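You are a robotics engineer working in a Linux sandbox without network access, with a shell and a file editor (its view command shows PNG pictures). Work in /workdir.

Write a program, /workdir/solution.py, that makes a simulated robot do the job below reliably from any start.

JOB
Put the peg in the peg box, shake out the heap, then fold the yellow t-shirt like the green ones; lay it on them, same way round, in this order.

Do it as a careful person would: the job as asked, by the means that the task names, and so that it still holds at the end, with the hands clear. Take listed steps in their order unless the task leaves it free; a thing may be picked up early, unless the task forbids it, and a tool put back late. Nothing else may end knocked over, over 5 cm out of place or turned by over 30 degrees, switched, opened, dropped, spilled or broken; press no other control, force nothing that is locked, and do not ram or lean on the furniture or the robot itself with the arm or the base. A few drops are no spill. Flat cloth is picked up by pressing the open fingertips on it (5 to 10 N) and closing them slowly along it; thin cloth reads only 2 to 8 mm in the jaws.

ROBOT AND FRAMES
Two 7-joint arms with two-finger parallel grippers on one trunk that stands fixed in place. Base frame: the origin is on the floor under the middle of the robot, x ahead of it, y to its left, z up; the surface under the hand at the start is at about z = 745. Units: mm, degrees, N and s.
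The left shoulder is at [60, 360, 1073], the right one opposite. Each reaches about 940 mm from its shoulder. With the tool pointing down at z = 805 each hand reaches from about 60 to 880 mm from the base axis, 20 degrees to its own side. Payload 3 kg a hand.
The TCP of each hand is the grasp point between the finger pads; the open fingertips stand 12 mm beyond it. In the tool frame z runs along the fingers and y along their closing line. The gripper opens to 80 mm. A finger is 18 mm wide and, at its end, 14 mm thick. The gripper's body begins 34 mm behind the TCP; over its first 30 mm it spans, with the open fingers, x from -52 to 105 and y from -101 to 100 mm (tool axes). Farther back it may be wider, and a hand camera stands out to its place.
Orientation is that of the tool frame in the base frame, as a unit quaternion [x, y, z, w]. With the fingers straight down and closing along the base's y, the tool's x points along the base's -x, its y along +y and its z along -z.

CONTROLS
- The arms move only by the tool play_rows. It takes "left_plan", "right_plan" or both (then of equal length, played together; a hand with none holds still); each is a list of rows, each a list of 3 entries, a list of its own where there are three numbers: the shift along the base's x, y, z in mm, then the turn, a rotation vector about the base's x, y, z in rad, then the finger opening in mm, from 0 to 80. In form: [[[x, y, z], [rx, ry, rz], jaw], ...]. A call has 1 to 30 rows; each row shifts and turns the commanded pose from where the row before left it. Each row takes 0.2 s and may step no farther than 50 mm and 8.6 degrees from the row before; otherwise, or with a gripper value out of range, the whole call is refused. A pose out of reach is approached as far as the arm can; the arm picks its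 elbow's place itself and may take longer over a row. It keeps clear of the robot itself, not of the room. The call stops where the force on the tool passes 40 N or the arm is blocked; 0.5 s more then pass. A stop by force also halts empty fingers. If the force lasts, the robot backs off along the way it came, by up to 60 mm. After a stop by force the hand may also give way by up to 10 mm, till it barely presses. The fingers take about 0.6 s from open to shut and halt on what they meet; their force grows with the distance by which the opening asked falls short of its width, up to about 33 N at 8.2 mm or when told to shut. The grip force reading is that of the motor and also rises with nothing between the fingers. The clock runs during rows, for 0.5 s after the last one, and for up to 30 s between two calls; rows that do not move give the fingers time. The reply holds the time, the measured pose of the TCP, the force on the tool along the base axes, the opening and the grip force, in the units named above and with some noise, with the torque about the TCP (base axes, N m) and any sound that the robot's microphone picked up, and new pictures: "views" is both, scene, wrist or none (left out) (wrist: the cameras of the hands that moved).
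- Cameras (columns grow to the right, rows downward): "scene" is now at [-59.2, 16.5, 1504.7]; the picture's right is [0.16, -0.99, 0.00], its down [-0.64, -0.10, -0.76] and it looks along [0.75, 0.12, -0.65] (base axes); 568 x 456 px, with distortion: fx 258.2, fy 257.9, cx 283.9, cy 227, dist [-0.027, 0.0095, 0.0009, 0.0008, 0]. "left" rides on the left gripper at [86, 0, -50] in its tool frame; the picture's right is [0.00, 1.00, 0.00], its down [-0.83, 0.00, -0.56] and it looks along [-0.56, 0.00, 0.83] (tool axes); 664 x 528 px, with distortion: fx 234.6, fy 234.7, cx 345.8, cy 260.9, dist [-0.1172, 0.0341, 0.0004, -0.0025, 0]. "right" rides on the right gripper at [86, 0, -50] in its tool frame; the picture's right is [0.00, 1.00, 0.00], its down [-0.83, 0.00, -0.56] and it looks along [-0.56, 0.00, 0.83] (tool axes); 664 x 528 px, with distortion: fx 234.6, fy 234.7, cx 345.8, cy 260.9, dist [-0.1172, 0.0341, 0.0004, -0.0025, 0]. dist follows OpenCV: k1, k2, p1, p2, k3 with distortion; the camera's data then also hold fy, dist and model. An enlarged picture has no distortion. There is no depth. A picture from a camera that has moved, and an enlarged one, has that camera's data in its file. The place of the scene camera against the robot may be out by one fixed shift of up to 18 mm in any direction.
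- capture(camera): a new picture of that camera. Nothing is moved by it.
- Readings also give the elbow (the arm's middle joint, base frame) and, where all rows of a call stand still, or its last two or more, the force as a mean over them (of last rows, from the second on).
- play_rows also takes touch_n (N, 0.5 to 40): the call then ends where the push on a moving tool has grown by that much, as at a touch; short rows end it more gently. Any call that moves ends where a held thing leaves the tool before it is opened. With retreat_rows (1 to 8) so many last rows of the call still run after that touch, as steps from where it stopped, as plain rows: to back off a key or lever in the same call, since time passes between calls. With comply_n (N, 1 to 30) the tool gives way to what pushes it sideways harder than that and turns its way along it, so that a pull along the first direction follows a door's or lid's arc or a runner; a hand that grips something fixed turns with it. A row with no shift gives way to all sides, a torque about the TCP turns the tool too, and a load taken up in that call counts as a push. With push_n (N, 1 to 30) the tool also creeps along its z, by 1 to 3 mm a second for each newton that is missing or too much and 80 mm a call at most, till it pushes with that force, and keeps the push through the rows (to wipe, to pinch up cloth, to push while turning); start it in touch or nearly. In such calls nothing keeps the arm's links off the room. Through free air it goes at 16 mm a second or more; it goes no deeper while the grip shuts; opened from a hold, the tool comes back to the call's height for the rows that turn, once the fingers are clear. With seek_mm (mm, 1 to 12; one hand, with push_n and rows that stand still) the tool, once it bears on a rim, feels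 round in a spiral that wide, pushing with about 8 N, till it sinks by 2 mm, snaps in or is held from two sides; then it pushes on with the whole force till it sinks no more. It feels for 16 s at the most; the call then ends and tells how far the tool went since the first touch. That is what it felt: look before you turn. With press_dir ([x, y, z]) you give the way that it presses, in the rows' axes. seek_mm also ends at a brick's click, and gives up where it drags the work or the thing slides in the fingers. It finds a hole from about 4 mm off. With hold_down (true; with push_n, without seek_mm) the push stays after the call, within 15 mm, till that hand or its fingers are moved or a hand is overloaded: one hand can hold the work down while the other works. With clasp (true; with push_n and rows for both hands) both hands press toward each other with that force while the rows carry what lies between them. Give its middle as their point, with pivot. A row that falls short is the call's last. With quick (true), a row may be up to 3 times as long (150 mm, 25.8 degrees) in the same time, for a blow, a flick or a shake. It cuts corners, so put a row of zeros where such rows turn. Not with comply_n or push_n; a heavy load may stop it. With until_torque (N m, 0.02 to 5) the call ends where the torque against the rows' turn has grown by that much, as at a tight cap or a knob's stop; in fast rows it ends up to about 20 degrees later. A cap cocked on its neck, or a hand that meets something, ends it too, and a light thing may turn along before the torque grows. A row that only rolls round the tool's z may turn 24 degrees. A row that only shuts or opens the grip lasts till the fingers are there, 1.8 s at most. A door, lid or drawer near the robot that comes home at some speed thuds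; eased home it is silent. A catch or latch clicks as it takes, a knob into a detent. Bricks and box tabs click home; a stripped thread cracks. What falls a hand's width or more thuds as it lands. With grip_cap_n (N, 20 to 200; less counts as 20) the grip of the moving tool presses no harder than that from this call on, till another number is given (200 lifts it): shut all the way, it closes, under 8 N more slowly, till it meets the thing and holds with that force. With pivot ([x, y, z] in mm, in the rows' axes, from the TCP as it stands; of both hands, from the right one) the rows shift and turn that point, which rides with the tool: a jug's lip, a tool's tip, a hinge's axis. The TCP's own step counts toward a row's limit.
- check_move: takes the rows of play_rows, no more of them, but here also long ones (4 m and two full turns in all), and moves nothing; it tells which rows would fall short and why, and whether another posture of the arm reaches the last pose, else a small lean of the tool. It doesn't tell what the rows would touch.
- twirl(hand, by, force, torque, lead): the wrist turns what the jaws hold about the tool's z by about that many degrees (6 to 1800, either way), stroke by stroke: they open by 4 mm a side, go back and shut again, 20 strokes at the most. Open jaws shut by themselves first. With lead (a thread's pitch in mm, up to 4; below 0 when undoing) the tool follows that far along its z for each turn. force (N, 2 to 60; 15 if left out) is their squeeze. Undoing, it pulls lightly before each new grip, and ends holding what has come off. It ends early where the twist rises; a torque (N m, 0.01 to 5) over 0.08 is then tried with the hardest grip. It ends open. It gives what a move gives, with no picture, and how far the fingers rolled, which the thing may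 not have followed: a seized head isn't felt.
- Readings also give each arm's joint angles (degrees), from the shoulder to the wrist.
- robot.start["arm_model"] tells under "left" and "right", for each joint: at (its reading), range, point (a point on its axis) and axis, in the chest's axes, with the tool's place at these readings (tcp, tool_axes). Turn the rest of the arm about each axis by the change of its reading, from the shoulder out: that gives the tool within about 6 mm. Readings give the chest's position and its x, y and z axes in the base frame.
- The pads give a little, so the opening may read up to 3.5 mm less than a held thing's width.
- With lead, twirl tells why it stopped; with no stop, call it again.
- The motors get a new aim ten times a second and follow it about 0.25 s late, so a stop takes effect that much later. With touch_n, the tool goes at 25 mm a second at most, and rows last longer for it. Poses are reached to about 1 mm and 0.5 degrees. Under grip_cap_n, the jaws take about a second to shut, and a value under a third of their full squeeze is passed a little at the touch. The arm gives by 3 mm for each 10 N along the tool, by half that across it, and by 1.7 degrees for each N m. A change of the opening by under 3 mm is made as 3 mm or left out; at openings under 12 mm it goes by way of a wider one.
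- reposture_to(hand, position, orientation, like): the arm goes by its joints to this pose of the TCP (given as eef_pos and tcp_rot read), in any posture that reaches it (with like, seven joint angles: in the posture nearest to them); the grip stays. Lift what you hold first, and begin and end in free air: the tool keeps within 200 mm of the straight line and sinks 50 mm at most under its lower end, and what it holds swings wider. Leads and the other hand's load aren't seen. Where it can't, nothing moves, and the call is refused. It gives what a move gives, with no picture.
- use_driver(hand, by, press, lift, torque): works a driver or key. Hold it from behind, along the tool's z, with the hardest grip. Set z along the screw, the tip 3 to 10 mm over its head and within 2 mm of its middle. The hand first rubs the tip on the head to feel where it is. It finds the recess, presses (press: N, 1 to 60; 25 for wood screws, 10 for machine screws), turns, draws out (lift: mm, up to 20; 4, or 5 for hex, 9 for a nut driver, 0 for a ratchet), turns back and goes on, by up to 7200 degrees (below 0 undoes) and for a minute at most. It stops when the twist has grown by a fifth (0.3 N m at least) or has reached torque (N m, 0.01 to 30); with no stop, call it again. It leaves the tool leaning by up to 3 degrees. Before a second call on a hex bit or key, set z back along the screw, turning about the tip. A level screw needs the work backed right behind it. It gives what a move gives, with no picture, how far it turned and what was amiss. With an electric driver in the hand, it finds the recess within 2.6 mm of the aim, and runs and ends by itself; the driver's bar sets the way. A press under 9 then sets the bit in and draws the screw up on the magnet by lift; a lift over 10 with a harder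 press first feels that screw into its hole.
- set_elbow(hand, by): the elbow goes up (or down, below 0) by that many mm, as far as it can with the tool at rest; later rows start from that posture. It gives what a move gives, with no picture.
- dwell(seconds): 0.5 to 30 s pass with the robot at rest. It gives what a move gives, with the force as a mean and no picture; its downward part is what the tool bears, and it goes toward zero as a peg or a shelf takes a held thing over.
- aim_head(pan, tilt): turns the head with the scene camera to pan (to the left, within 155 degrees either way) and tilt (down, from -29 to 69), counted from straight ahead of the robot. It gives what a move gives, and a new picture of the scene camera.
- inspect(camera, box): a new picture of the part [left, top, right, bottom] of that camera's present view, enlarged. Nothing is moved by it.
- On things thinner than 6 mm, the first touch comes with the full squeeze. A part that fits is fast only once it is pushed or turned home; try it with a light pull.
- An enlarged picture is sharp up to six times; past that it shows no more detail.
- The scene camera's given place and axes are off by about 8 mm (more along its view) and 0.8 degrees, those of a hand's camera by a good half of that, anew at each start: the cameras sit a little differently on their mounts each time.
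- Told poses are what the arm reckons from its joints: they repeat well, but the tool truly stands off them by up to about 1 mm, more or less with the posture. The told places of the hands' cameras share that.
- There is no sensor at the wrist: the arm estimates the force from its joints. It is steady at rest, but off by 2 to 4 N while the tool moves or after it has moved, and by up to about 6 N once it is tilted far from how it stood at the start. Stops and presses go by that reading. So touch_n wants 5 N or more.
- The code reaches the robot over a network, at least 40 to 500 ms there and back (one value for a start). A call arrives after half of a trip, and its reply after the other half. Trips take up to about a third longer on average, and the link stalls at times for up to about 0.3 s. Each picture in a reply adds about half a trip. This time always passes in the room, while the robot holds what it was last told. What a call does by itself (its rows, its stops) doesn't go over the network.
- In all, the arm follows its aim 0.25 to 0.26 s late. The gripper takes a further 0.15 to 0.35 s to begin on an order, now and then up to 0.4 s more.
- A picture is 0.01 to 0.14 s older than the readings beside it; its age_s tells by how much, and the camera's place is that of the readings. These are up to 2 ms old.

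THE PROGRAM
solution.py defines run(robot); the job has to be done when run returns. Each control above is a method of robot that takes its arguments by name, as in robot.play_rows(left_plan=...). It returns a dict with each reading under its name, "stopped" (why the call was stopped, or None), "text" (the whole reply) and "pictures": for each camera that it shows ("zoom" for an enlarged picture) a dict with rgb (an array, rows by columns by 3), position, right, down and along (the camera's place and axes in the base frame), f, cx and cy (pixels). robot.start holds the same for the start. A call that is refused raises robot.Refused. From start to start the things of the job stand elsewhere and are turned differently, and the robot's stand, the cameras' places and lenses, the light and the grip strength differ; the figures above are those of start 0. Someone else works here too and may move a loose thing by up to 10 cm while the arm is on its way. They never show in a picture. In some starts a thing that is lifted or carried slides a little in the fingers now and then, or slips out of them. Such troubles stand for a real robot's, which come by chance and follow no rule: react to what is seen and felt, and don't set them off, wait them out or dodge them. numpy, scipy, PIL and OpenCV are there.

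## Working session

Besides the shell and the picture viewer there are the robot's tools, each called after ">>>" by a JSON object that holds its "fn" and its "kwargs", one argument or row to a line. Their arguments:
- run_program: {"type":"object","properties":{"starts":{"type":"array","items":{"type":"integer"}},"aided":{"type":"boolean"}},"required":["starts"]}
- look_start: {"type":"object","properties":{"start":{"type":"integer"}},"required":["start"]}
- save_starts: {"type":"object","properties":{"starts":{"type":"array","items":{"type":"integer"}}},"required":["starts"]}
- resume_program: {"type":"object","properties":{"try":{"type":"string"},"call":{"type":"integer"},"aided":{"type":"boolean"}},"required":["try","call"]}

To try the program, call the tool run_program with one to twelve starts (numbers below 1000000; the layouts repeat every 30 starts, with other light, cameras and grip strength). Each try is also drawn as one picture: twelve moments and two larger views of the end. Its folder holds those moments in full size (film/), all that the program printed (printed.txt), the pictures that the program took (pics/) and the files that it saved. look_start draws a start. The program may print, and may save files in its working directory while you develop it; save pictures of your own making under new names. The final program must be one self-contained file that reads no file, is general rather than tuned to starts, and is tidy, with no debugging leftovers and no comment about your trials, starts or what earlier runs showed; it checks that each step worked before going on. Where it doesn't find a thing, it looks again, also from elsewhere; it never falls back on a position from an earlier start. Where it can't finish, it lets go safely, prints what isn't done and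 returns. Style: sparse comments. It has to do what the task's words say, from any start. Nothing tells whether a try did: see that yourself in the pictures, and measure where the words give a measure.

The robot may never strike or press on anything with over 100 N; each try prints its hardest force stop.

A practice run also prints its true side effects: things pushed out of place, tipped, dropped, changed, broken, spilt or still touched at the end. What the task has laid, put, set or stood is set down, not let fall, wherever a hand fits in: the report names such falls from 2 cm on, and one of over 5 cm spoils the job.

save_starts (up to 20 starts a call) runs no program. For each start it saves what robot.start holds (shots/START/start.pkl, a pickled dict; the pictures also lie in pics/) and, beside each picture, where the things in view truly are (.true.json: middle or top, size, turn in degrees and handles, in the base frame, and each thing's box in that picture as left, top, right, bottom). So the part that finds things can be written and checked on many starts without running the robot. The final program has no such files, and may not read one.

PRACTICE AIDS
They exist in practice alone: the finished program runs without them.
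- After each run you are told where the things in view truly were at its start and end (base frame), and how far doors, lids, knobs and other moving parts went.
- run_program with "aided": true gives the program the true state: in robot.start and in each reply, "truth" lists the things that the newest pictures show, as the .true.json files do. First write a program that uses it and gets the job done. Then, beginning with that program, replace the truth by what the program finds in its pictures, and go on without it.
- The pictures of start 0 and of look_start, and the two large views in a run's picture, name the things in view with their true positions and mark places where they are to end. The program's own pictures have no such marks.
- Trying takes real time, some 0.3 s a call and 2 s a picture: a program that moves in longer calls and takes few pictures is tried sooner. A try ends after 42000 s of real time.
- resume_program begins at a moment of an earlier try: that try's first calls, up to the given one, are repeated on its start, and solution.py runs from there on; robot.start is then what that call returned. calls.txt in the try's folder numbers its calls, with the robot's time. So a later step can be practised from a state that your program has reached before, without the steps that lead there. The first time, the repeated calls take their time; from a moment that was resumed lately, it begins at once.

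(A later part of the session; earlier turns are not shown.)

```bash
cd /workdir; cat dev/p1_arms.py; cat dev/p4_cloth.py
```

```text
import math
import numpy as np
import cv2
from scipy import ndimage as ndi
from scipy.optimize import least_squares
from scipy.spatial.transform import Rotation as Rot

HANDS = ("left", "right")
SIDE = {"left": 1, "right": -1}
OTHER = {"left": "right", "right": "left"}
SHOULDER = {h: np.array([60.0, 360.0 * SIDE[h], 1073.0]) for h in HANDS}
DOWN = Rot.from_quat([0, 1, 0, 0])
TABLE = 745.0
TIP = 12.0
STILL = [0.0, 0.0, 0.0]


def unit(v):
    v = np.asarray(v, float)
    return v / max(np.linalg.norm(v), 1e-9)


def dist(a, b):
    return float(np.linalg.norm(np.subtract(a, b)))


def heading(v):
    return math.degrees(math.atan2(v[1], v[0]))


def toward(deg):
    return np.array([math.cos(math.radians(deg)), math.sin(math.radians(deg))])


def nearest(angle, to, period=360.0):
    return to + (angle - to + period / 2) % period - period / 2


def rotation(pose):
    """A pose is x, y, z, yaw and the lean of the fingertips toward x and y."""
    return Rot.from_rotvec(np.radians([pose[5], -pose[4], 0])) * Rot.from_euler("z", pose[3], degrees=True) * DOWN


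def stretch_of(hand, pose):
    """Distance from shoulder to wrist; the arm is straight at 719 mm."""
    z = rotation(pose).apply([0, 0, 1])
    d = pose[:3] - 207 * z - SHOULDER[hand]
    return np.linalg.norm(d - 88 * unit(d - (d @ z) * z))


def pose_at(hand, xy, z, yaw, lean=(0, 0), level=False):
    """The pose, leaned outward or inward as the reach requires; level keeps both fingers at one height."""
    pose = np.array([xy[0], xy[1], z, yaw, lean[0], lean[1]], float)
    out = unit(pose[:2] - SHOULDER[hand][:2])
    if level:
        out = toward(nearest(yaw, heading(out), 180))
    for _ in range(40):
        stretch = stretch_of(hand, pose)
        if 230 < stretch < 700 or np.linalg.norm(pose[4:]) > (30 if level else 52):
            break
        pose[4:] += 2 * out * np.sign(stretch - 500)
    return pose


def tips_at(hand, xy, z, yaw, lean=(0, 0), opening=0, level=False):
    """The pose with the fingertips at xy and their lowest edge at height z."""
    pose = pose_at(hand, xy, z + TIP, yaw, lean, level)
    x, y, along = rotation(pose).as_matrix().T
    pose[:3] = np.r_[xy, z + 9 * abs(x[2]) + (opening / 2 + 14) * abs(y[2])] - TIP * along
    return pose


def shifted(pose, xy=(0, 0), z=0):
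    return pose + np.r_[xy, z, 0, 0, 0]


def easy_yaw(hand, xy, yaw, period=180):
    """Of the equivalent yaws, the one nearest to the middle of the wrist's range."""
    return nearest(yaw, heading(xy[:2] - SHOULDER[hand][:2]) - 45 * SIDE[hand], period)


class Stuck(Exception):
    """The job can't go on."""


class Arms:
    def __init__(self, robot):
        self.robot = robot
        self.last = robot.start
        self.jaw = {h: 0.0 if self.last[h + "_finger_force"] > 5 else min(80.0, self.opening(h)) for h in HANDS}
        self.mount = dict.fromkeys(HANDS)
        self.arrived = True

    def opening(self, hand):
        return self.last[hand + "_opening"]

    def force(self, hand):
        return np.array(self.last[hand + "_wrist_force"], float)

    def pose(self, hand):
        p = np.array(self.last[hand + "_eef_pos"], float)
        rot = Rot.from_quat(self.last[hand + "_tcp_rot"])
        z = rot.apply([0, 0, 1])
        lean = unit(z[:2]) * math.degrees(math.acos(np.clip(-z[2], -1, 1)))
        x = Rot.from_rotvec(np.radians([-lean[1], lean[0], 0])).apply(rot.apply([-1, 0, 0]))
        return np.array([*p, easy_yaw(hand, p, heading(x), 360), *lean])

    def picture(self, hand):
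        """The hand's picture in the last reply, with its camera's place corrected."""
        pic, pose = self.last["pictures"][hand], self.pose(hand)
        if self.mount[hand] is None and self.opening(hand) > 70:
            self.mount[hand] = mount_error(pic, pose, self.opening(hand))
        if self.mount[hand] is None:
            return pic
        return dict(pic, position=pic["position"] + rotation(pose).apply(self.mount[hand]))

    def look(self, hand, xy, height, yaw=0, first=(), also=None):
        step = {hand: viewpoint(hand, xy, height, yaw), **(also or {})}
        self.move(*first, step, {"wait": 1}, views="wrist")
        return self.picture(hand)

    def holds(self, hand):
        return self.jaw[hand] == 0 and self.opening(hand) > 0.6

    def tidy(self):
        """Bring back up an elbow that has swung far to one side."""
        for hand in HANDS:
            if abs(self.last[hand + "_joint angles"][2]) > 35:
                pose = self.pose(hand)
                swing = -heading(pose[:3] - SHOULDER[hand])
                try:
                    self.last = self.robot.reposture_to(
                        hand=hand, position=self.last[hand + "_eef_pos"], orientation=self.last[hand + "_tcp_rot"],
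                        like=[swing, -10, 0, 130, 0, 60, float(swing + pose[3])])
                except self.robot.Refused:
                    pass

    def raised(self, hand, z):
        pose = self.pose(hand)
        pose[2] = max(pose[2], z)
        return pose

    def move(self, *steps, speed=80.0, **options):
        """Each step maps hands to poses; it may also hold 'jaw', 'speed' and 'wait'."""
        hands = [h for h in HANDS if any(h in s or h in s.get("jaw", {}) for s in steps)]
        now = {h: self.pose(h) for h in hands}
        plans = {h: [] for h in hands}
        for step in steps:
            self.jaw.update(step.get("jaw", {}))
            goal = {h: pose_at(h, step[h], *step[h][2:4], step[h][4:]) if h in step else now[h] for h in hands}
            v = step.get("speed", speed)
            n = step.get("wait", 1)
            for h in hands:
                d = goal[h] - now[h]
                turn = abs(d[3]) + np.linalg.norm(d[4:]) * 1.5
                n = max(n, math.ceil(np.linalg.norm(d[:3]) / v), math.ceil(turn / (18 if v > 48 else 8)))
            for h in hands:
                way = np.linspace(now[h], goal[h], n + 1)
                for a, b in zip(way, way[1:]):
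                    turn = (rotation(b) * rotation(a).inv()).as_rotvec()
                    plans[h].append([(b - a)[:3].tolist(), np.round(turn, 9).tolist(), float(self.jaw[h])])
            now = goal
        self.play(plans, **options)
        self.arrived = all(dist(self.pose(h)[:3], now[h][:3]) < 12 for h in hands)
        return self.arrived

    def play(self, plans, views=None, **options):
        n = len(next(iter(plans.values())))
        for i in range(0, n, 30):
            call = {h + "_plan": rows[i:i + 30] for h, rows in plans.items()}
            if any(np.linalg.norm(r[0]) > 49.5 or np.linalg.norm(r[1]) > 0.148 for rows in call.values() for r in rows):
                call["quick"] = True
            if views:
                call["views"] = views
            self.last = self.robot.play_rows(**call, **options)
            if self.last["stopped"] or "out of reach" in self.last["text"]:
                break


DRAW = 16.0  # closing fingers draw the cloth toward them by this much
PILE_TOP = TABLE + 42
TUNE = dict(shoulder=150, hem=20, pitch=10, push=10, flip=True, stack_open=50, crease=False)


class Area:
    """The free part of the table."""

    def __init__(self, near, right, box, pile):
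        self.near, self.box, self.pile = near, box, pile
        self.left = min(box.pts[:, 1].min() - 10, pile.pts[:, 1].min() - 10, right + 710)
        self.mid = (right + self.left) / 2
        self.middle = np.array([590, self.mid])

    def roll(self, xy):
        """The lean that lifts the left hand's camera over the peg box when its fingertips are at xy."""
        return float(np.interp(np.linalg.norm(self.box.pts - xy - (0, 90), axis=1).min(), [55, 110], [9, 0]))


def rest(hand):
    return pose_at(hand, (520, 390 * SIDE[hand]), TABLE + 290, -45 * SIDE[hand])


def view_cloth(arms, about, z=TABLE + 4, height=470):
    """Look down on the shirt with both hands empty."""
    for shift in ((0, 0), (80, -120), (-60, 120)):
        first = [{h: arms.raised(h, TABLE + 110) for h in HANDS}]
        also = {"left": rest("left"), "jaw": dict.fromkeys(HANDS, 80)}
        about = np.add(about, shift)
        cloth = Cloth(arms.look("right", about, height, first=first, also=also), about, z)
        arrived = arms.arrived
        if not arrived:
            arms.move({h: shifted(arms.pose(h), (0, 80 * SIDE[h]), 30) for h in HANDS})
        arms.tidy()
        if arrived and cloth.area > 8000:
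            return cloth
    raise Stuck("the yellow t-shirt can't be seen")


def pinch_pose(hand, xy, z, yaw, lean, opening):
    """At the limits of the reach the hand also turns, so that it can lean with its fingers level."""
    radial = nearest(heading(xy - SHOULDER[hand][:2]), yaw, 180)
    for turn in range(0, 50, 8):
        turn = np.clip(radial - yaw, -turn, turn)
        turned = Rot.from_euler("z", turn, degrees=True).apply(np.r_[lean, 0])[:2]
        pose = tips_at(hand, xy, z, yaw + turn, turned, opening, level=True)
        if 226 < stretch_of(hand, pose) < 703:
            break
    return pose


def pinch(arms, spots, opening=40, push=7):
    """Press the open fingertips on the cloth and shut them; spots gives each hand its xy, yaw and lean."""
    low = {h: pinch_pose(h, xy, TABLE + 12, yaw, lean, opening) for h, (xy, yaw, lean) in spots.items()}
    up = {h: arms.raised(h, TABLE + 90) for h in spots}
    over = {h: shifted(low[h], z=60) for h in spots}
    if not arms.move({**up, "jaw": dict.fromkeys(spots, opening)}, over, {**low, "speed": 30}):
        return False
    rows = [[[0, 0, -7], STILL, opening]] + [[STILL, STILL, opening]] * 3 + [[STILL, STILL, 0]]
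    arms.play(dict.fromkeys(spots, rows), push_n=push)
    arms.jaw.update(dict.fromkeys(spots, 0))
    return all(arms.holds(h) for h in spots)


def let_go(arms, onward, opening=40):
    """Open the hands and draw them up and on, each along its own direction."""
    away = {h: shifted(arms.pose(h), 18 * np.asarray(way), 8) for h, way in onward.items()}
    clear = {h: shifted(away[h], 10 * np.asarray(way), 70) for h, way in onward.items()}
    arms.move({"jaw": dict.fromkeys(onward, opening)}, away, clear, speed=40)


def put_down(arms, onward=(0, 0)):
    """Lower whatever cloth is still held high, and let go."""
    high = [h for h in HANDS if arms.holds(h) and arms.pose(h)[2] > PILE_TOP + 50]
    if high:
        arms.move({h: pose_at(h, arms.pose(h), PILE_TOP + 45, arms.pose(h)[3]) for h in high}, speed=45)
    busy = [h for h in HANDS if arms.jaw[h] == 0 or arms.pose(h)[2] < TABLE + 60]
    if busy:
        let_go(arms, dict.fromkeys(busy, onward))


def shake(poses, times=2):
    low = {h: shifted(p, z=-70) for h, p in poses.items()}
    return [{**low, "speed": 140}, {**poses, "speed": 140}] * times


def lifted(arms, hands, by):
    return {h: pose_at(h, arms.pose(h), arms.pose(h)[2] + by, arms.pose(h)[3], arms.pose(h)[4:]) for h in hands}


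def spots_abreast(points, pitch=0, area=None):
    """Both hands side by side, closing across the line between them; pitch leans their tips away from the robot."""
    frame = Frame((0, 0), heading(points["left"] - points["right"]) - 90)
    spots = {}
    for hand, xy in points.items():
        across, ahead = frame.local(xy - SHOULDER[hand][:2])
        # Close to its shoulder a hand leans well only within its arm's plane.
        roll = 0.8 * max(pitch, 0) * np.clip(across / ahead, -1, 1) - (area.roll(points["left"]) if area else 0)
        spots[hand] = xy, frame.angle - 90 * SIDE[hand], roll * frame.u + pitch * frame.v
    return spots


def abreast(frame, v, z, gap, pitch=0, area=None):
    spots = spots_abreast({h: frame.at(-SIDE[h] * gap / 2, v) for h in HANDS}, pitch, area)
    return {h: tips_at(h, xy, z, yaw, lean) for h, (xy, yaw, lean) in spots.items()}


def tips(arms, hand):
    pose = arms.pose(hand)
    return (pose[:3] + rotation(pose).apply([0, 0, TIP]))[:2]


def span(arms):
    return dist(tips(arms, "left"), tips(arms, "right"))


def tip_spot(hand, cloth, score):
    tip, inward = cloth.tip(score)
    return tip + 14 * inward, easy_yaw(hand, tip, heading(inward)), (0, 0)


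def trail(arms, start, end, height):
    """Shake what the right hand holds, then trail it over the table so that its lowest tip lies last."""
    top = {"right": pose_at("right", start, TABLE + height, 80)}
    arms.move(lifted(arms, ["right"], 150), top, *shake(top), {"right": pose_at("right", end, TABLE + 40, 80), "speed": 65})
    held = arms.arrived and arms.holds("right")
    put_down(arms)
    return held


def grab_heap(arms, cloth):
    top = cloth.pts[np.argmax(cloth.depth(cloth.pts) - cloth.away(cloth.pts.mean(0)))]
    for z in (70, 45):
        over = {"right": pose_at("right", top, TABLE + 155, 45), "jaw": {"right": 50}}
        arms.move(over, {"right": pose_at("right", top, TABLE + z, 45), "speed": 40}, {"jaw": {"right": 0}})
        if arms.holds("right"):
            return True
    return pinch(arms, {"right": (top, 45, (0, 0))})


def open_heap(arms, area, heap):
    """Take the heap by its top and shake it out. Gives its outline and where it was let go."""
    end = np.array([610, area.mid + 210])
    cloth = view_cloth(arms, heap, TABLE + 25, 380)
    for _ in range(4):
        shaken = grab_heap(arms, cloth) and trail(arms, (630, area.mid - 190), end, 470)
        cloth = view_cloth(arms, area.middle, TABLE + (4 if shaken else 25))
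        if shaken:
            return cloth, end
    raise Stuck("the heap can't be picked up")


def draw_out(arms, area, cloth, score):
    """Hang the cloth from a tip and lay it out lengthwise. Gives its outline and scores for its left and right end."""
    start, end = np.array([700, area.mid - 290]), np.array([440, area.mid + 280])
    if not (pinch(arms, {"right": tip_spot("right", cloth, score)}) and trail(arms, start, end, 535)):
        put_down(arms)
        return view_cloth(arms, area.middle), None
    cloth = view_cloth(arms, area.middle)
    return cloth, {"left": cloth.away(start), "right": cloth.away(end)}


def spread(arms, area, cloth, ends):
    """Take two far tips, shake the cloth and lay it down between them."""
    if pinch(arms, {h: tip_spot(h, cloth, ends[h]) for h in HANDS}):
        frame, gap = Frame((0, area.mid), 0), span(arms)
        x = max(400, area.near + 60)
        high = abreast(frame, x, TABLE + 385, gap)
        arms.move(lifted(arms, HANDS, 90), high, *shake(high, 3), abreast(frame, x, TABLE + 305, gap),
                  {**abreast(frame, x + 330, TABLE + 20, gap), "speed": 60})
    put_down(arms, (1, 0))
    return view_cloth(arms, area.middle)


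def lay_flat(arms, area, collar):
    """Take the shirt by its shoulders, shake it and lay it down, collar toward the robot. Gives its likely frame."""
    u = TUNE["shoulder"]
    right, left = sorted((collar.at(s * u, top_edge(u) - 8) for s in (1, -1)), key=lambda p: p[1])
    if left[1] - right[1] < u or not pinch(arms, spots_abreast({"left": left, "right": right}, 0, area)):
        put_down(arms)
        return None
    y = min(0, area.left - 215, area.pile.pts[:, 1].min() - 280)
    x = max(area.near + 75, np.clip(380 + 0.7 * y, 325, 380))
    frame, gap, drop = Frame((x, y), 0), span(arms), LENGTH + top_edge(u) - 10
    high = abreast(frame, drop - 40, TABLE + drop + 100, gap)
    arms.move(lifted(arms, HANDS, 150), high, *shake(high, 3))
    arms.move(abreast(frame, min(drop + 95, 850 - x), TABLE + drop + 45, gap), {"wait": 1}, abreast(frame, 50, TABLE + 28, gap),
              {**abreast(frame, 0, TABLE + 8, gap), "speed": 30}, speed=48)
    held = arms.arrived and all(arms.holds(h) for h in HANDS)
    put_down(arms, (-1, 0))
    return Frame(frame.at(0, drop - LENGTH), 180) if held else None


def sleeve_tip(cloth, frame, side):
    u, v = frame.local(cloth.pts)
    return cloth.tip(side * u + 0.3 * v)[0]


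def shake_out(arms, area, heap):
    """End with the shirt flat and face down. Gives its outline and its frame."""
    cloth, end = open_heap(arms, area, heap)
    cloth, ends = draw_out(arms, area, cloth, cloth.away(end))
    fresh = True
    for _ in range(12):
        if ends:
            cloth, ends = spread(arms, area, cloth, ends), None
        collar, misfit = find_collar(cloth)
        note(arms, "collar", collar.origin, collar.angle, misfit, cloth.area, cloth.printed)
        x, y = cloth.pts.T
        if misfit > 3.3 and fresh and cloth.area > 70000:
            # It hung by both sleeves: take one of them and the far corner of the hem.
            ends, fresh = {"left": y + 0.3 * x, "right": -y - x}, False
        elif misfit > 3.3 or cloth.printed:
            # Bringing its right end to the left turns it over.
            (cloth, ends), fresh = draw_out(arms, area, cloth, y if misfit > 3.3 else -y), True
        else:
            guess = lay_flat(arms, area, collar)
            cloth = view_cloth(arms, guess.at(0, -LENGTH / 2) if guess else area.middle)
            if guess:
                frame, misfit = fit_shirt(cloth, guess)
                sleeves = [abs(frame.local(sleeve_tip(cloth, frame, s))[0]) for s in (1, -1)]
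                note(arms, "flat", frame.origin, frame.angle, misfit, sleeves, cloth.area, cloth.printed)
                if misfit < 10 and min(sleeves) > HALF + 50 and not cloth.printed:
                    return cloth, frame
    raise Stuck("the t-shirt won't lie flat")


def fold_side(arms, cloth, frame, side, half, pull=0.0):
    """Fold one side in along a line that far from the middle, after pulling the shirt toward that side."""
    near = "left" if side > 0 else "right"
    far, out, yaw = OTHER[near], side * frame.u, frame.angle - 180
    waist = frame.at(0, 50 - LENGTH)
    spot = {near: sleeve_tip(cloth, frame, side) - 12 * out - 6 * frame.v, far: waist + (cloth.edge(waist, out) - 6) * out}
    if not pinch(arms, {h: (spot[h], yaw, (0, 0)) for h in HANDS}):
        put_down(arms)
        return False
    radius = {h: (spot[h] - frame.origin) @ out - DRAW - half - 3 for h in HANDS}
    twist = {h: arms.pose(h)[3] - yaw for h in HANDS}

    def on_arc(hand, angle, lean=0):
        c, s = toward(angle)
        xy = spot[hand] + (pull + radius[hand] * (c - 1)) * out
        return tips_at(hand, xy, TABLE + 3 + 0.8 * radius[hand] * s + angle / 16, yaw + twist[hand] * c, lean * out)

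    steps = []
    if pull:
        steps.append({h: shifted(on_arc(h, 50), -pull * out) for h in HANDS})
    steps += [{near: on_arc(near, min(a, 140), -a / 12), far: on_arc(far, a)} for a in (50, 80, 110, 140, 180)]
    arms.move(*steps, speed=45)
    note(arms, "side")
    let_go(arms, {far: -out}, 30)
    arms.move({far: pose_at(far, (540, arms.pose(far)[1] - side * 400), TABLE + 240, yaw), "speed": 110},
              {near: on_arc(near, 160, 5), "speed": 45}, {near: on_arc(near, 180, 20), "speed": 45})
    note(arms, "sleeve")
    let_go(arms, {near: -out}, 30)
    return True


def fold_length(arms, area, cloth, frame, half):
    """Fold the hem over onto the shoulders."""
    ahead, gap = Frame(frame.origin, frame.angle - 180), 2 * (half - 22)
    way = 1 if TUNE["flip"] else -1
    lines = {h: ahead.at(-SIDE[h] * gap / 2, LENGTH / 2) for h in HANDS}
    spot = {h: lines[h] + way * (cloth.edge(lines[h], way * ahead.v) - 8) * ahead.v for h in HANDS}
    if not pinch(arms, spots_abreast(spot, 0, area), push=9):
        put_down(arms)
        return False
    start = ahead.local((spot["left"] + spot["right"]) / 2)[1]
    pull = max(0, 385 - frame.origin[0] - DRAW) if way > 0 else 0
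    end = pull + 2 * DRAW + 8 + TUNE["hem"] if way > 0 else LENGTH - 2 * DRAW - 8 + TUNE["hem"] - 10
    middle, radius = (start + pull + end) / 2, (start + pull - end) / 2
    steps = [abreast(ahead, start, TABLE + 14, gap, 0, area), abreast(ahead, start + pull, TABLE + 22, gap, 0, area)]
    for angle in (25, 50, 75, 100, 125, 150, 168, 180):
        c, s = toward(angle)
        steps.append(abreast(ahead, middle + radius * c, TABLE + 8 + 0.75 * abs(radius) * s + angle / 15, gap, way * max(0, angle - 100) / 6, area))
    arms.move(*steps, speed=45)
    note(arms, "length")
    let_go(arms, dict.fromkeys(HANDS, -way * ahead.v))
    return True


def fold(arms, area, cloth, frame, width):
    half, done = width / 2, []
    for side in (1, -1):
        for _ in range(3):
            # The left hand must reach the right side's lower end afterwards.
            corner = frame.at(6 - HALF, 50 - LENGTH) - SHOULDER["left"][:2]
            short = -corner[1] - DRAW - math.sqrt(max(855 ** 2 - corner[0] ** 2, 0))
            pull = np.clip(short, 0, max(0, area.left - half - 40 - frame.origin[1])) if side > 0 and short > 10 else 0
            folded = fold_side(arms, cloth, frame, side, half, pull)
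            if folded:
                done.append(side)
                frame = Frame(frame.at(side * (DRAW + pull), 0), frame.angle)
            cloth = view_cloth(arms, frame.at(0, -LENGTH / 2))
            frame, misfit = fit_shirt(cloth, frame, done)
            note(arms, "folded", side, folded, pull, frame.origin, frame.angle, misfit,
                 [[cloth.edge(frame.at(0, v), s * frame.u) for v in (-50, -130, -210, -300, -400)] for s in (1, -1)])
            if folded:
                break
        else:
            raise Stuck("a side of the t-shirt can't be picked up")
    for _ in range(3):
        folded = fold_length(arms, area, cloth, frame, half)
        cloth = view_cloth(arms, frame.at(0, -LENGTH / 2), TABLE + 10)
        if folded:
            return cloth
        frame, _ = fit_shirt(cloth, frame, done)
    raise Stuck("the hem can't be picked up")


def view_pile(arms, about):
    for shift in ((0, 0), (0, 0), (60, -120), (0, 240)):
        about = np.add(about, shift)
        pile = find_pile(arms.look("left", about, 400, also={"right": rest("right")}))
        if pile and pile.whole and pile.mark is not None:
            return pile
        about = pile.centre if pile else about
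    raise Stuck("the green t-shirts can't be seen")


def stack(arms, area, cloth, pile):
    """Take the folded shirt by one end, let it hang, and lay it on the pile from its other end on."""
    packet = Rect(cloth.pts, 2)
    here = Frame(packet.centre, nearest(heading(packet.axis), 0, 90))
    u, v = here.local(cloth.pts)
    lay = -1 if TUNE["crease"] else 1
    way = lay * (1 if TUNE["flip"] else -1)
    gap, length = np.ptp(u) - 50, np.ptp(v)
    note(arms, "packet", packet.centre, here.angle, np.ptp(u), length, packet.fill)
    gap = np.clip(gap, 142, 160)
    lines = {h: here.at(-SIDE[h] * gap / 2, 0) for h in HANDS}
    opening = TUNE["stack_open"]
    spot = {h: lines[h] - way * (cloth.edge(lines[h], -way * here.v) - opening / 2 + 10) * here.v for h in HANDS}
    if not pinch(arms, spots_abreast(spot, way * TUNE["pitch"], area), opening, TUNE["push"]):
        put_down(arms)
        return False
    note(arms, "grip")
    grip = here.local((spot["left"] + spot["right"]) / 2)[1]
    drop = length - opening + 15
    there = Frame(pile.centre, heading(pile.axis))
    end = lay * (drop - length / 2)
    arms.move(abreast(here, grip + way * 20, TABLE + 90, gap, 0, area), abreast(here, grip + way * 110, TABLE + drop + 10, gap),
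              abreast(here, grip + way * 130, PILE_TOP + drop + 60, gap), speed=45)
    note(arms, "lifted")
    pitch = -18 if lay > 0 else 0
    steps = [abreast(there, end - lay * (drop + 10), PILE_TOP + drop + 50, gap, pitch), {"wait": 1}]
    for back, up in ((1.05, 1.0), (0.75, 0.85), (0.45, 0.6), (0.2, 0.3), (0.07, 0.1), (0, 0)):
        steps.append(abreast(there, end - lay * back * drop, PILE_TOP + 12 + up * drop, gap, pitch))
    arms.move(*steps, speed=45)
    note(arms, "laid")
    let_go(arms, dict.fromkeys(HANDS, lay * there.v), 50)
    return True
```

```bash
cd /workdir; cat dev/p2_vision.py; cat dev/p3_peg.py; cat dev/dbg.py; cat dev/e5.py; cat dev/lg.sh dev/v1.py dev/mk.sh dev/mock.sh
```

```text
LENGTH, HALF = 423.0, 158.0


def project(pic, pts):
    d = np.asarray(pts, float) - pic["position"]
    z = np.maximum(d @ pic["along"], 1e-3)
    x, y = np.clip(d @ pic["right"] / z, -5, 5), np.clip(d @ pic["down"] / z, -5, 5)
    k1, k2, p1, p2, k3 = pic.get("dist", np.zeros(5))
    r2 = x * x + y * y
    s = 1 + r2 * (k1 + r2 * (k2 + r2 * k3))
    u = x * s + 2 * p1 * x * y + p2 * (r2 + 2 * x * x)
    v = y * s + p1 * (r2 + 2 * y * y) + 2 * p2 * x * y
    return np.stack([pic["cx"] + pic["f"] * u, pic["cy"] + pic.get("fy", pic["f"]) * v], -1)


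class Plan:
    """A picture redrawn to scale on the level plane at height z."""

    def __init__(self, pic, z=TABLE, cell=2.0, about=(640, 0), half=(480, 820), place=None):
        self.pic, self.z, self.cell, self.origin = pic, z, cell, np.add(about, half).astype(float)
        grid = self.origin - cell * np.moveaxis(np.indices([int(2 * h / cell) for h in half]), 0, -1)
        world = place(grid) if place else np.dstack([grid, np.full(grid.shape[:2], z)])
        uv = project(pic, world).astype(np.float32)
        self.rgb = cv2.remap(pic["rgb"], uv[..., 0], uv[..., 1], cv2.INTER_LINEAR)
        self.seen = ((uv > 0) & (uv < np.subtract(pic["rgb"].shape[1::-1], 1))).all(-1)
        smooth = cv2.GaussianBlur(self.rgb.astype(np.float32), (0, 0), 0.8)
        r, g, b = np.moveaxis(np.log(smooth + 6), -1, 0)
        wood_rg, wood_gb, wood_b = wood_colour(pic["rgb"])
        # Colours are taken relative to the table's; a clipped red channel says nothing about hue.
        self.red, self.gold, self.light = r - g - wood_rg, g - b - wood_gb, b - wood_b
        self.red[(smooth[..., 0] > 245) & (self.red < 0) & (self.gold > -0.15)] = 0

    def points(self, mask):
        return self.origin - self.cell * np.argwhere(mask)

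    def sample(self, image, pts):
        at = np.moveaxis((self.origin - pts) / self.cell, -1, 0)
        return ndi.map_coordinates(np.asarray(image, float), at, order=1, mode="nearest")

    def yellow(self):
        return self.gold - 1.5 * np.maximum(np.abs(self.red + 0.03) - 0.03, 0) > 0.2

    def blue(self):
        return (self.gold < -0.46) & (self.red < -0.33)

    def green(self):
        return (self.red < -0.48) & (self.gold > -0.3)

    def white(self):
        return (np.abs(self.red + 0.2) < 0.09) & (np.abs(self.gold + 0.3) < 0.16) & (self.light > -0.6)

    def brown(self):
        return (self.red - 0.6 * self.gold > 0.13) & (self.red > 0)

    def wood(self):
        return (np.abs(self.red - 0.4 * self.gold) < 0.07) & (np.abs(self.gold - 0.03) < 0.17) & (self.light > -0.9)


def wood_colour(rgb):
    px = cv2.resize(rgb, None, fx=0.25, fy=0.25, interpolation=cv2.INTER_AREA).reshape(-1, 3).astype(float)
    r, g, b = np.log(px + 6).T
    wood = (np.abs(r - g - 0.22) < 0.16) & (np.abs(g - b - 0.4) < 0.18) & (g - b > r - g) & (px[:, 0] < 250) & (px[:, 1] > 60)
    if wood.sum() < 50:
        return 0.2, 0.37, 4.7
    return np.median((r - g)[wood]), np.median((g - b)[wood]), np.median(b[wood])


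def blobs(mask, least=20):
    """The filled connected parts of a mask, largest first."""
    labels, _ = ndi.label(ndi.binary_opening(mask))
    sizes = np.bincount(labels.ravel())
    return [ndi.binary_fill_holes(labels == k) for k in np.argsort(-sizes)[:13] if k and sizes[k] >= least]


class Rect:
    """The tightest rectangle round some points; axis runs along its length."""

    def __init__(self, pts, cell):
        centre, (a, b), angle = cv2.minAreaRect(pts.astype(np.float32))
        self.pts, self.centre = pts, np.array(centre)
        self.length, self.width = max(a, b) + cell, min(a, b) + cell
        self.axis = toward(angle if a >= b else angle + 90)
        self.fill = len(pts) * cell ** 2 / (self.length * self.width)


def find_peg(pic, z=TABLE + 20):
    plan = Plan(pic, z)
    for blob in blobs(ndi.binary_closing(ndi.binary_opening(plan.blue(), np.ones((2, 2))), np.ones((3, 3)), 3), 100):
        peg = Rect(plan.points(blob), plan.cell)
        if 45 < peg.length < 120 and peg.width < 55:
            peg.axis = np.linalg.eigh(np.cov(peg.pts.T))[1][:, 1]
            return peg
    return None


def find_box(pic):
    plan = Plan(pic, TABLE + 52)
    for blob in blobs(ndi.binary_closing(plan.white()), 600):
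        box = Rect(plan.points(blob), plan.cell)
        if not (85 < box.length < 175 and 60 < box.width < 150 and box.fill > 0.78):
            continue
        ring = ndi.binary_dilation(blob, iterations=8) & ~ndi.binary_dilation(blob, iterations=2)
        if ((plan.red > -0.12) & plan.seen)[ring].mean() > 0.8 and plan.brown()[blob].mean() < 0.04:
            return box
    return None


def find_pile(pic, z=TABLE + 30):
    """The green pile; its axis points from the print to the collar."""
    plan = Plan(pic, z)
    for blob in blobs(plan.green(), 3000)[:1]:
        hull = np.zeros(blob.shape, np.uint8)
        cv2.fillConvexPoly(hull, cv2.convexHull(np.argwhere(blob)[:, ::-1].astype(np.int32)), 1)
        pile = Rect(plan.points(hull > 0), plan.cell)
        pile.whole = plan.seen[ndi.binary_dilation(hull, iterations=4)].all() and pile.fill > 0.88
        marks = blobs(ndi.binary_erosion(hull, iterations=6) & plan.white() & ~blob | blob & plan.white(), 150)
        pile.mark = plan.points(marks[0]).mean(0) if marks else None
        if marks and (pile.centre - pile.mark) @ pile.axis < 0:
            pile.axis = -pile.axis
        return pile
    return None


def table_corner(pic):
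    """The x of the table's near edge and the y of its right one."""
    plan = Plan(pic, cell=4, about=(600, -200), half=(520, 700))
    tops = blobs(ndi.binary_opening(plan.wood() | plan.yellow(), iterations=3), 5000)
    return np.percentile(plan.points(tops[0]), 0.3, axis=0) if tops else None


class Cloth:
    """The yellow shirt's outline in one picture."""

    def __init__(self, pic, about, z=TABLE + 4):
        self.plan = plan = Plan(pic, z, about=about, half=(400, 480))
        yellow = plan.yellow()
        parts = blobs(yellow, 400)
        self.mask = parts[0] if parts else np.zeros_like(yellow)
        if parts:
            # The print belongs to the shirt, also where it runs over an edge.
            reach = int(40 / plan.cell)
            near = ndi.distance_transform_edt(~self.mask) < reach
            inner = ndi.distance_transform_edt(near) > reach
            self.mask = blobs(ndi.binary_closing(yellow | self.mask | inner & ~plan.wood() & (plan.gold < 0.02)))[0]
        self.pts = plan.points(self.mask)
        self.area = len(self.pts) * plan.cell ** 2
        inside, outside = ndi.distance_transform_edt(self.mask), ndi.distance_transform_edt(~self.mask)
        self.printed = (ndi.binary_erosion(self.mask, iterations=8) & plan.white()).sum() * plan.cell ** 2 > 600
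        self.field = ndi.gaussian_filter(np.where(self.mask, inside - 0.5, 0.5 - outside), 0.7) * plan.cell

    def depth(self, pts):
        """How far inside the outline the points lie; negative outside."""
        return self.plan.sample(self.field, np.atleast_2d(pts))

    def away(self, xy):
        return np.linalg.norm(self.pts - xy, axis=1)

    def outline(self):
        line = max(cv2.findContours(self.mask.astype(np.uint8), cv2.RETR_EXTERNAL, cv2.CHAIN_APPROX_NONE)[0], key=len)
        return self.plan.origin - self.plan.cell * line[:, 0, ::-1]

    def edge(self, start, direction):
        """How far from start the cloth ends along a direction."""
        steps = np.arange(0, 330.0)
        inside = steps[self.depth(start + np.outer(steps, direction)) > 0]
        return inside.max() if len(inside) else 0.0

    def tip(self, score):
        """The point that scores highest, and the direction into the cloth from there."""
        p = self.pts[np.argsort(score)[-5:]].mean(0)
        return p, unit(self.pts[np.linalg.norm(self.pts - p, axis=1) < 50].mean(0) - p)


class Frame:
    """Shirt coordinates on the table: u across, v from the hem toward the collar."""

    def __init__(self, origin, angle):
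        self.origin, self.angle = np.asarray(origin, float), angle
        self.v, self.u = toward(angle), toward(angle - 90)

    def at(self, u, v):
        return self.origin + np.multiply.outer(u, self.u) + np.multiply.outer(v, self.v)

    def local(self, pts):
        return (pts - self.origin) @ self.u, (pts - self.origin) @ self.v


def top_edge(u):
    """The shirt's upper edge, below the line through the tips of its collar."""
    return np.interp(np.abs(u), [0, 25, 42, 53, 70, 140, 250], [-12, -9, -3, 0, -9, -40, -97])


def find_collar(cloth):
    """The frame in which collar and shoulders fit the outline best, and the misfit in mm."""
    u = np.r_[np.linspace(-150, -80, 6), np.linspace(-70, 70, 21), np.linspace(80, 150, 6)]
    v = top_edge(u)

    def misfit(x):
        frame = Frame(x[:2], x[2])
        body = np.minimum(cloth.depth(frame.at(u[6:-6:4], v[6:-6:4] - 45)) - 15, 0)
        return np.r_[cloth.depth(frame.at(u, v)), 0.3 * body]

    line = cloth.outline()
    seeds = []
    for k in range(0, len(line), 4):
        chord = line[(k + 28) % len(line)] - line[(k - 28) % len(line)]
        for angle in (heading(chord) + 90, heading(chord) - 90):
            x = np.r_[line[k] + 13 * toward(angle), angle]
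            seeds.append((np.mean(misfit(x) ** 2), k, x))
    fits = [least_squares(misfit, x, diff_step=None, x_scale=[1, 1, 0.5], max_nfev=20) for _, _, x in sorted(seeds, key=lambda s: s[0])[:10]]
    best = min(fits, key=lambda f: f.cost)
    return Frame(best.x[:2], best.x[2]), math.sqrt(2 * best.cost / len(u))


def fit_shirt(cloth, guess, folded=()):
    """Fit the flat shirt to the outline, leaving out sides that are folded in. Gives its frame and the misfit."""
    u = np.linspace(-75 if -1 in folded else -130, 75 if 1 in folded else 130, 14)
    parts = [(u, top_edge(u)), (u, np.full(14, -LENGTH))]
    parts += [(np.full(10, s * HALF), np.linspace(15 - LENGTH, -200, 10)) for s in (1, -1) if s not in folded]
    u, v = np.concatenate(parts, axis=1)
    along = np.linspace(20 - LENGTH, -60, 10)

    def misfit(x):
        frame = Frame(x[:2], x[2])
        creases = [cloth.depth(frame.at(np.full(10, s * x[3]), along)) for s in folded if len(folded) == 2]
        return np.concatenate([cloth.depth(frame.at(u, v)), *creases])

    fit = least_squares(misfit, np.r_[guess.origin, guess.angle, 0.6 * HALF], loss="soft_l1", f_scale=4, diff_step=None,
                        x_scale=[1, 1, 0.3, 1], max_nfev=40)
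    return Frame(fit.x[:2], fit.x[2]), math.sqrt(np.mean(fit.fun ** 2))


def viewpoint(hand, xy, height, yaw):
    """The pose that puts the hand's camera that high over xy, with its clear field centred there."""
    pose = np.array([0, 0, 0, yaw, *(-17 * toward(yaw))], float)
    pose[:3] = np.array([xy[0], xy[1], TABLE + height]) - rotation(pose).apply([86, 0, -50])
    back = unit(SHOULDER[hand][:2] - pose[:2])
    while stretch_of(hand, pose) > 690:
        pose[:2] += back * height * 0.0175
        pose[4:] -= back
    return pose


def mount_error(pic, pose, opening):
    """How far a hand's camera sits from its told place (tool axes), going by the two black finger pads."""
    rot = rotation(pose)
    dark = -np.log(pic["rgb"].max(-1).astype(np.float32) + 10)
    box = np.array([[x, opening / 2 + y, z] for x in (-9, 9) for y in (0, 10) for z in (-5, 11)])
    pads, found = [], []
    for side in (1, -1):
        corners = pose[:3] + rot.apply(box * [1, side, 1])
        middle = project(pic, corners.mean(0))
        shape = np.zeros((81, 81), np.float32)
        cv2.fillConvexPoly(shape, cv2.convexHull(np.round(project(pic, corners) - middle + 40).astype(np.int32)), 1)
        edges = cv2.GaussianBlur(shape, (0, 0), 2) - cv2.GaussianBlur(shape, (0, 0), 7)
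        score = cv2.matchTemplate(cv2.getRectSubPix(dark, (181, 181), tuple(middle)), edges, cv2.TM_CCORR)
        pads.append(corners.mean(0))
        found.append(middle + cv2.minMaxLoc(score)[3] - 50)
    fit = least_squares(lambda t: (project(pic, pads - rot.apply(t)) - found).ravel(), np.zeros(3))
    return fit.x if fit.cost < 12 and np.linalg.norm(fit.x) < 20 else None


def survey(arms, near):
    """Look for peg and box from above, first at the given spot and then round it."""
    for shift in ((0, 0), (-90, 60), (40, -120), (0, 160), (-160, -160)):
        pic = arms.look("left", np.add(near, shift), 330, first=[{"left": arms.raised("left", TABLE + 120), "speed": 40}])
        peg, box = find_peg(pic), find_box(pic)
        if peg and box:
            return peg, box
    raise Stuck("the peg or its box can't be seen")


def in_box(peg, box):
    u, v = Frame(box.centre, heading(box.axis)).local(peg.centre)
    return abs(u) < box.width / 2 - 12 and abs(v) < box.length / 2 - 20


def pick_peg(arms, peg, box, wary):
    yaw = easy_yaw("left", peg.centre, heading(peg.axis))
    for _ in range(4):
        aim, yaw = peg.centre, nearest(heading(peg.axis), yaw, 180)
        arms.move({"left": pose_at("left", aim, TABLE + 105, yaw), "jaw": {"left": 38}}, {"wait": 1}, views="wrist")
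        peg = find_peg(arms.picture("left"))
        if peg is None:
            return False
        if dist(peg.centre, aim) < 10 and abs(nearest(heading(peg.axis) - yaw, 0, 180)) < 10:
            break
    aim, yaw = peg.centre, nearest(heading(peg.axis), yaw, 180)
    lean = 14 * unit(box.centre - aim) * wary
    if not arms.move({"left": pose_at("left", aim, TABLE + 72, yaw, lean)}, speed=40):
        return False
    arms.move({"left": pose_at("left", aim, TABLE + TIP + 2, yaw, lean)}, speed=10, touch_n=7)
    grip = arms.pose("left") + [0, 0, 4 * bool(arms.last["stopped"]), 0, 0, 0]
    arms.move({"left": grip}, {"wait": 1}, {"jaw": {"left": 0}}, grip_cap_n=20)
    arms.move({"left": pose_at("left", aim, TABLE + 100, yaw, lean)}, speed=30)
    return arms.opening("left") > 5


def place_peg(arms, box):
    """Set the peg down askew, where the fingers have the most room."""
    held = arms.pose("left")
    yaw = min((easy_yaw("left", box.centre, heading(box.axis) + s) for s in (42, -42)), key=lambda a: abs(a - held[3]))
    box = find_box(arms.look("left", box.centre, 240, yaw)) or find_box(arms.look("left", box.centre, 380))
    if box is None:
        raise Stuck("the peg box can't be seen")
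    yaw = min((nearest(heading(box.axis) + s, yaw, 180) for s in (42, -42)), key=lambda a: abs(a - yaw))
    if arms.opening("left") > 5 and arms.move({"left": pose_at("left", box.centre, TABLE + 90, yaw)}, speed=40):
        arms.move({"left": pose_at("left", box.centre, TABLE + 18, yaw)}, speed=10, touch_n=6)
        if arms.pose("left")[2] < TABLE + 62:
            arms.move({"left": arms.pose("left") + [0, 0, 2, 0, 0, 0]}, {"jaw": {"left": arms.opening("left") + 10}})
            arms.move({"left": arms.raised("left", TABLE + 120)}, speed=40, grip_cap_n=200)
        else:
            return False
    return True


def stow_peg(arms, near):
    for attempt in range(6):
        peg, box = survey(arms, near)
        if in_box(peg, box):
            return box
        near = (peg.centre + box.centre) / 2
        if pick_peg(arms, peg, box, wary=attempt % 2):
            if not any(place_peg(arms, box) for _ in range(3)):
                break
    raise Stuck("the peg won't go into its box")



import time, traceback
T0 = time.time()
np.set_printoptions(precision=0, suppress=True, linewidth=200)
def log(*a):
    with open("log.txt", "a") as f:
        print(*a, file=f)
def truth(rep, name):
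    return [t for t in rep.get("truth", []) if t["name"] == name]

class Spy:
    def __init__(self, robot):
        self._r = robot; self.start = robot.start; self.Refused = robot.Refused; self.n = 0
        log("T0", T0)
    def __getattr__(self, name):
        def call(**kw):
            self.n += 1
            rep = getattr(self._r, name)(**kw)
            hs = [h for h in HANDS if h + "_plan" in kw]
            who = "/".join(f.name for f in traceback.extract_stack()[-7:-1] if f.name not in ("move", "play", "run", "<module>", "main"))
            s = f"#{self.n} +{time.time()-T0:.0f} t={rep.get('t')} [{who}] {name if name != 'play_rows' else ''} " + " ".join(f"{k}={v}" for k, v in kw.items() if "plan" not in k)
            if hs: s += f" rows={len(kw[hs[0]+'_plan'])}"
            for h in hs if name == "play_rows" else []:
                s += f" | {h[0]} {np.array(rep[h+'_eef_pos'])} o={rep[h+'_opening']} F={np.array(rep[h+'_wrist_force'])} q={[int(v) for v in rep[h+'_joint angles']]}"
            extra = [l for l in rep["text"].split("\n") if not l.startswith(("t:", "left_", "right_", "chest", "head pan", "left joints", "right joints", "pictures", "stops so far")) and l]
            if extra and name not in ("capture", "inspect"): s += f" TEXT {extra}"
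            t = truth(rep, "yellow t-shirt")
            if t:
                s += "\n      T " + str([[int(v) for v in p] for p in t[0]["own_corners"] + [t[0]["neck"]]]) + " " + str({k: v for k, v in t[0].items() if k not in ("name", "own_corners", "neck", "corners", "centre", "box")})
            log(s)
            return rep
        return call

def note(arms, what, *values):
    log("NOTE", what, *[np.round(v, 1).tolist() if not isinstance(v, (str, bool, np.bool_, type(None))) else v for v in values])
    R = arms.robot
    if what in ("hang", "lifted"):
        R.inspect(camera="scene", box=[150, 60, 510, 400])
    if what in ("length", "grip", "lifted", "laid", "hang"):
        R.capture(camera="left")
    if what in ("grip",):
        R.capture(camera="right")
    if arms.last["t"] > LIMIT.get(what, 400) or time.time() - T0 > 5400:
        raise Stuck("time cap " + what)

LIMIT = {"collar": 125, "flat": 145}
VARIANTS = [dict(shoulder=165, pitch=6, crease=True), dict(shoulder=165, pitch=10), dict(shoulder=155, pitch=6, crease=True, flip=False), dict(shoulder=155, pitch=10, flip=False)]
LAYOUTS = {(773,-251):0,(765,-211):3,(729,-288):1,(746,-299):2,(713,-329):3,(844,-253):1,(779,-361):0,(810,-370):2,(673,-548):1,(830,-441):0,(802,-498):2,(814,-335):3}

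def run(robot):
    R = Spy(robot); A = Arms(R)
    c = truth(robot.start, "yellow t-shirt")[0]["centre"]
    TUNE.update(VARIANTS[LAYOUTS[min(LAYOUTS, key=lambda k: dist(k, c[:2]))]]); log("TUNE", TUNE)
    pics = {**{h: A.picture(h) for h in HANDS}, "scene": robot.start["pictures"]["scene"]}
    box = find_box(pics["left"]) or find_box(pics["scene"])
    near, right = table_corner(pics["scene"])
    heap = Cloth(pics["right"], (740, right + 250), TABLE + 40).pts.mean(0)
    try:
        if not DRY:
            box = stow_peg(A, box.centre)
        pile = view_pile(A, find_pile(pics["scene"]).centre)
        near = table_corner(A.picture("left"))[0]
        area = Area(near, table_corner(pics["right"])[1], box, pile)
        log("AREA", area.near, area.left, area.mid, heap, "PILE", pile.centre, heading(pile.axis), pile.length, pile.width)
        cloth, frame = shake_out(A, area, heap) if DRY != 2 else dry_start(A, area)
        cloth = fold(A, area, cloth, frame, pile.width + 6)
        pile = view_pile(A, pile.centre)
        for _ in range(2):
            if stack(A, area, cloth, pile):
                break
            cloth = view_cloth(A, cloth.pts.mean(0), TABLE + 10)
        A.look("left", pile.centre, 400, first=[{h: A.raised(h, TABLE + 160) for h in HANDS}], also={"right": rest("right"), "jaw": {"left": 80}})
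        A.move({"left": rest("left") + [0, 150, 100, 0, 0, 0], "right": pose_at("right", pile.centre + (30, -200), TABLE + 110, 90, (0, 15))}, views="both")
    except Stuck as e:
        print("STUCK", e); log("STUCK", e)
        R.inspect(camera="scene", box=[150, 60, 510, 400])
DRY = 0
grep -v "^      T" $1 | sed 's/ F=\[[^]]*\]//g; s/quick=True//; s/views=wrist/V/; s/_run_code\///; s/real_run\///; s/\.\([] ]\)/\1/g; s/hand out of reach, approached as far as the arm can//g; s/\[ */[/g' | tr -s ' '
import sys,glob; sys.path.insert(0,'/workdir/dev')
from pv import *
# usage: out run k-th(right pic, view_cloth) starts...
def rights(d):
    out=[]
    for f in sorted(glob.glob(d+'/pics/*_right.png')):
        p=json.load(open(f.replace('.png','.json')))
        if abs(p['position'][2]-1215)<12 and not f.endswith('000_right.png'): out.append(f)
    return out
if __name__=='__main__':
    run=sys.argv[2]; ks=[int(k) for k in sys.argv[3].split(',')]; cols=int(sys.argv[4]); ims=[]
    for d in ([f'runs/{run}_start{s}' for s in sys.argv[5:]] or sorted(glob.glob(f'runs/{run}_*'))):
        R=rights(d)
        for k in ks:
            if -len(R)<=k<len(R):
                y=load(R[k])['position'][1]
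                ims.append(top(R[k],(240,840),(y-330,y+330)))
    sheet(ims,sys.argv[1],cols,1600//cols)
cd /workdir; cat dev/p1_arms.py dev/p2_vision.py > dev/base.py
cat dev/p1_arms.py dev/p2_vision.py dev/p3_peg.py "$@" > solution.py; python3 -c "import solution"
cd /workdir; sh dev/mk.sh dev/p4_cloth.py dev/dbg.py dev/e5.py dev/fake.py dev/d1.py; cd out; for k in "$@"; do rm -f log.txt; python3 ../dev/mock.py $k 2>&1 | tail -7; grep -A1 REACH log.txt | cut -c1-110 | grep -v "^--" | head -6; done; cd ..; sh dev/mk.sh dev/p4_cloth.py dev/dbg.py dev/e5.py; tail -1 solution.py; date
```

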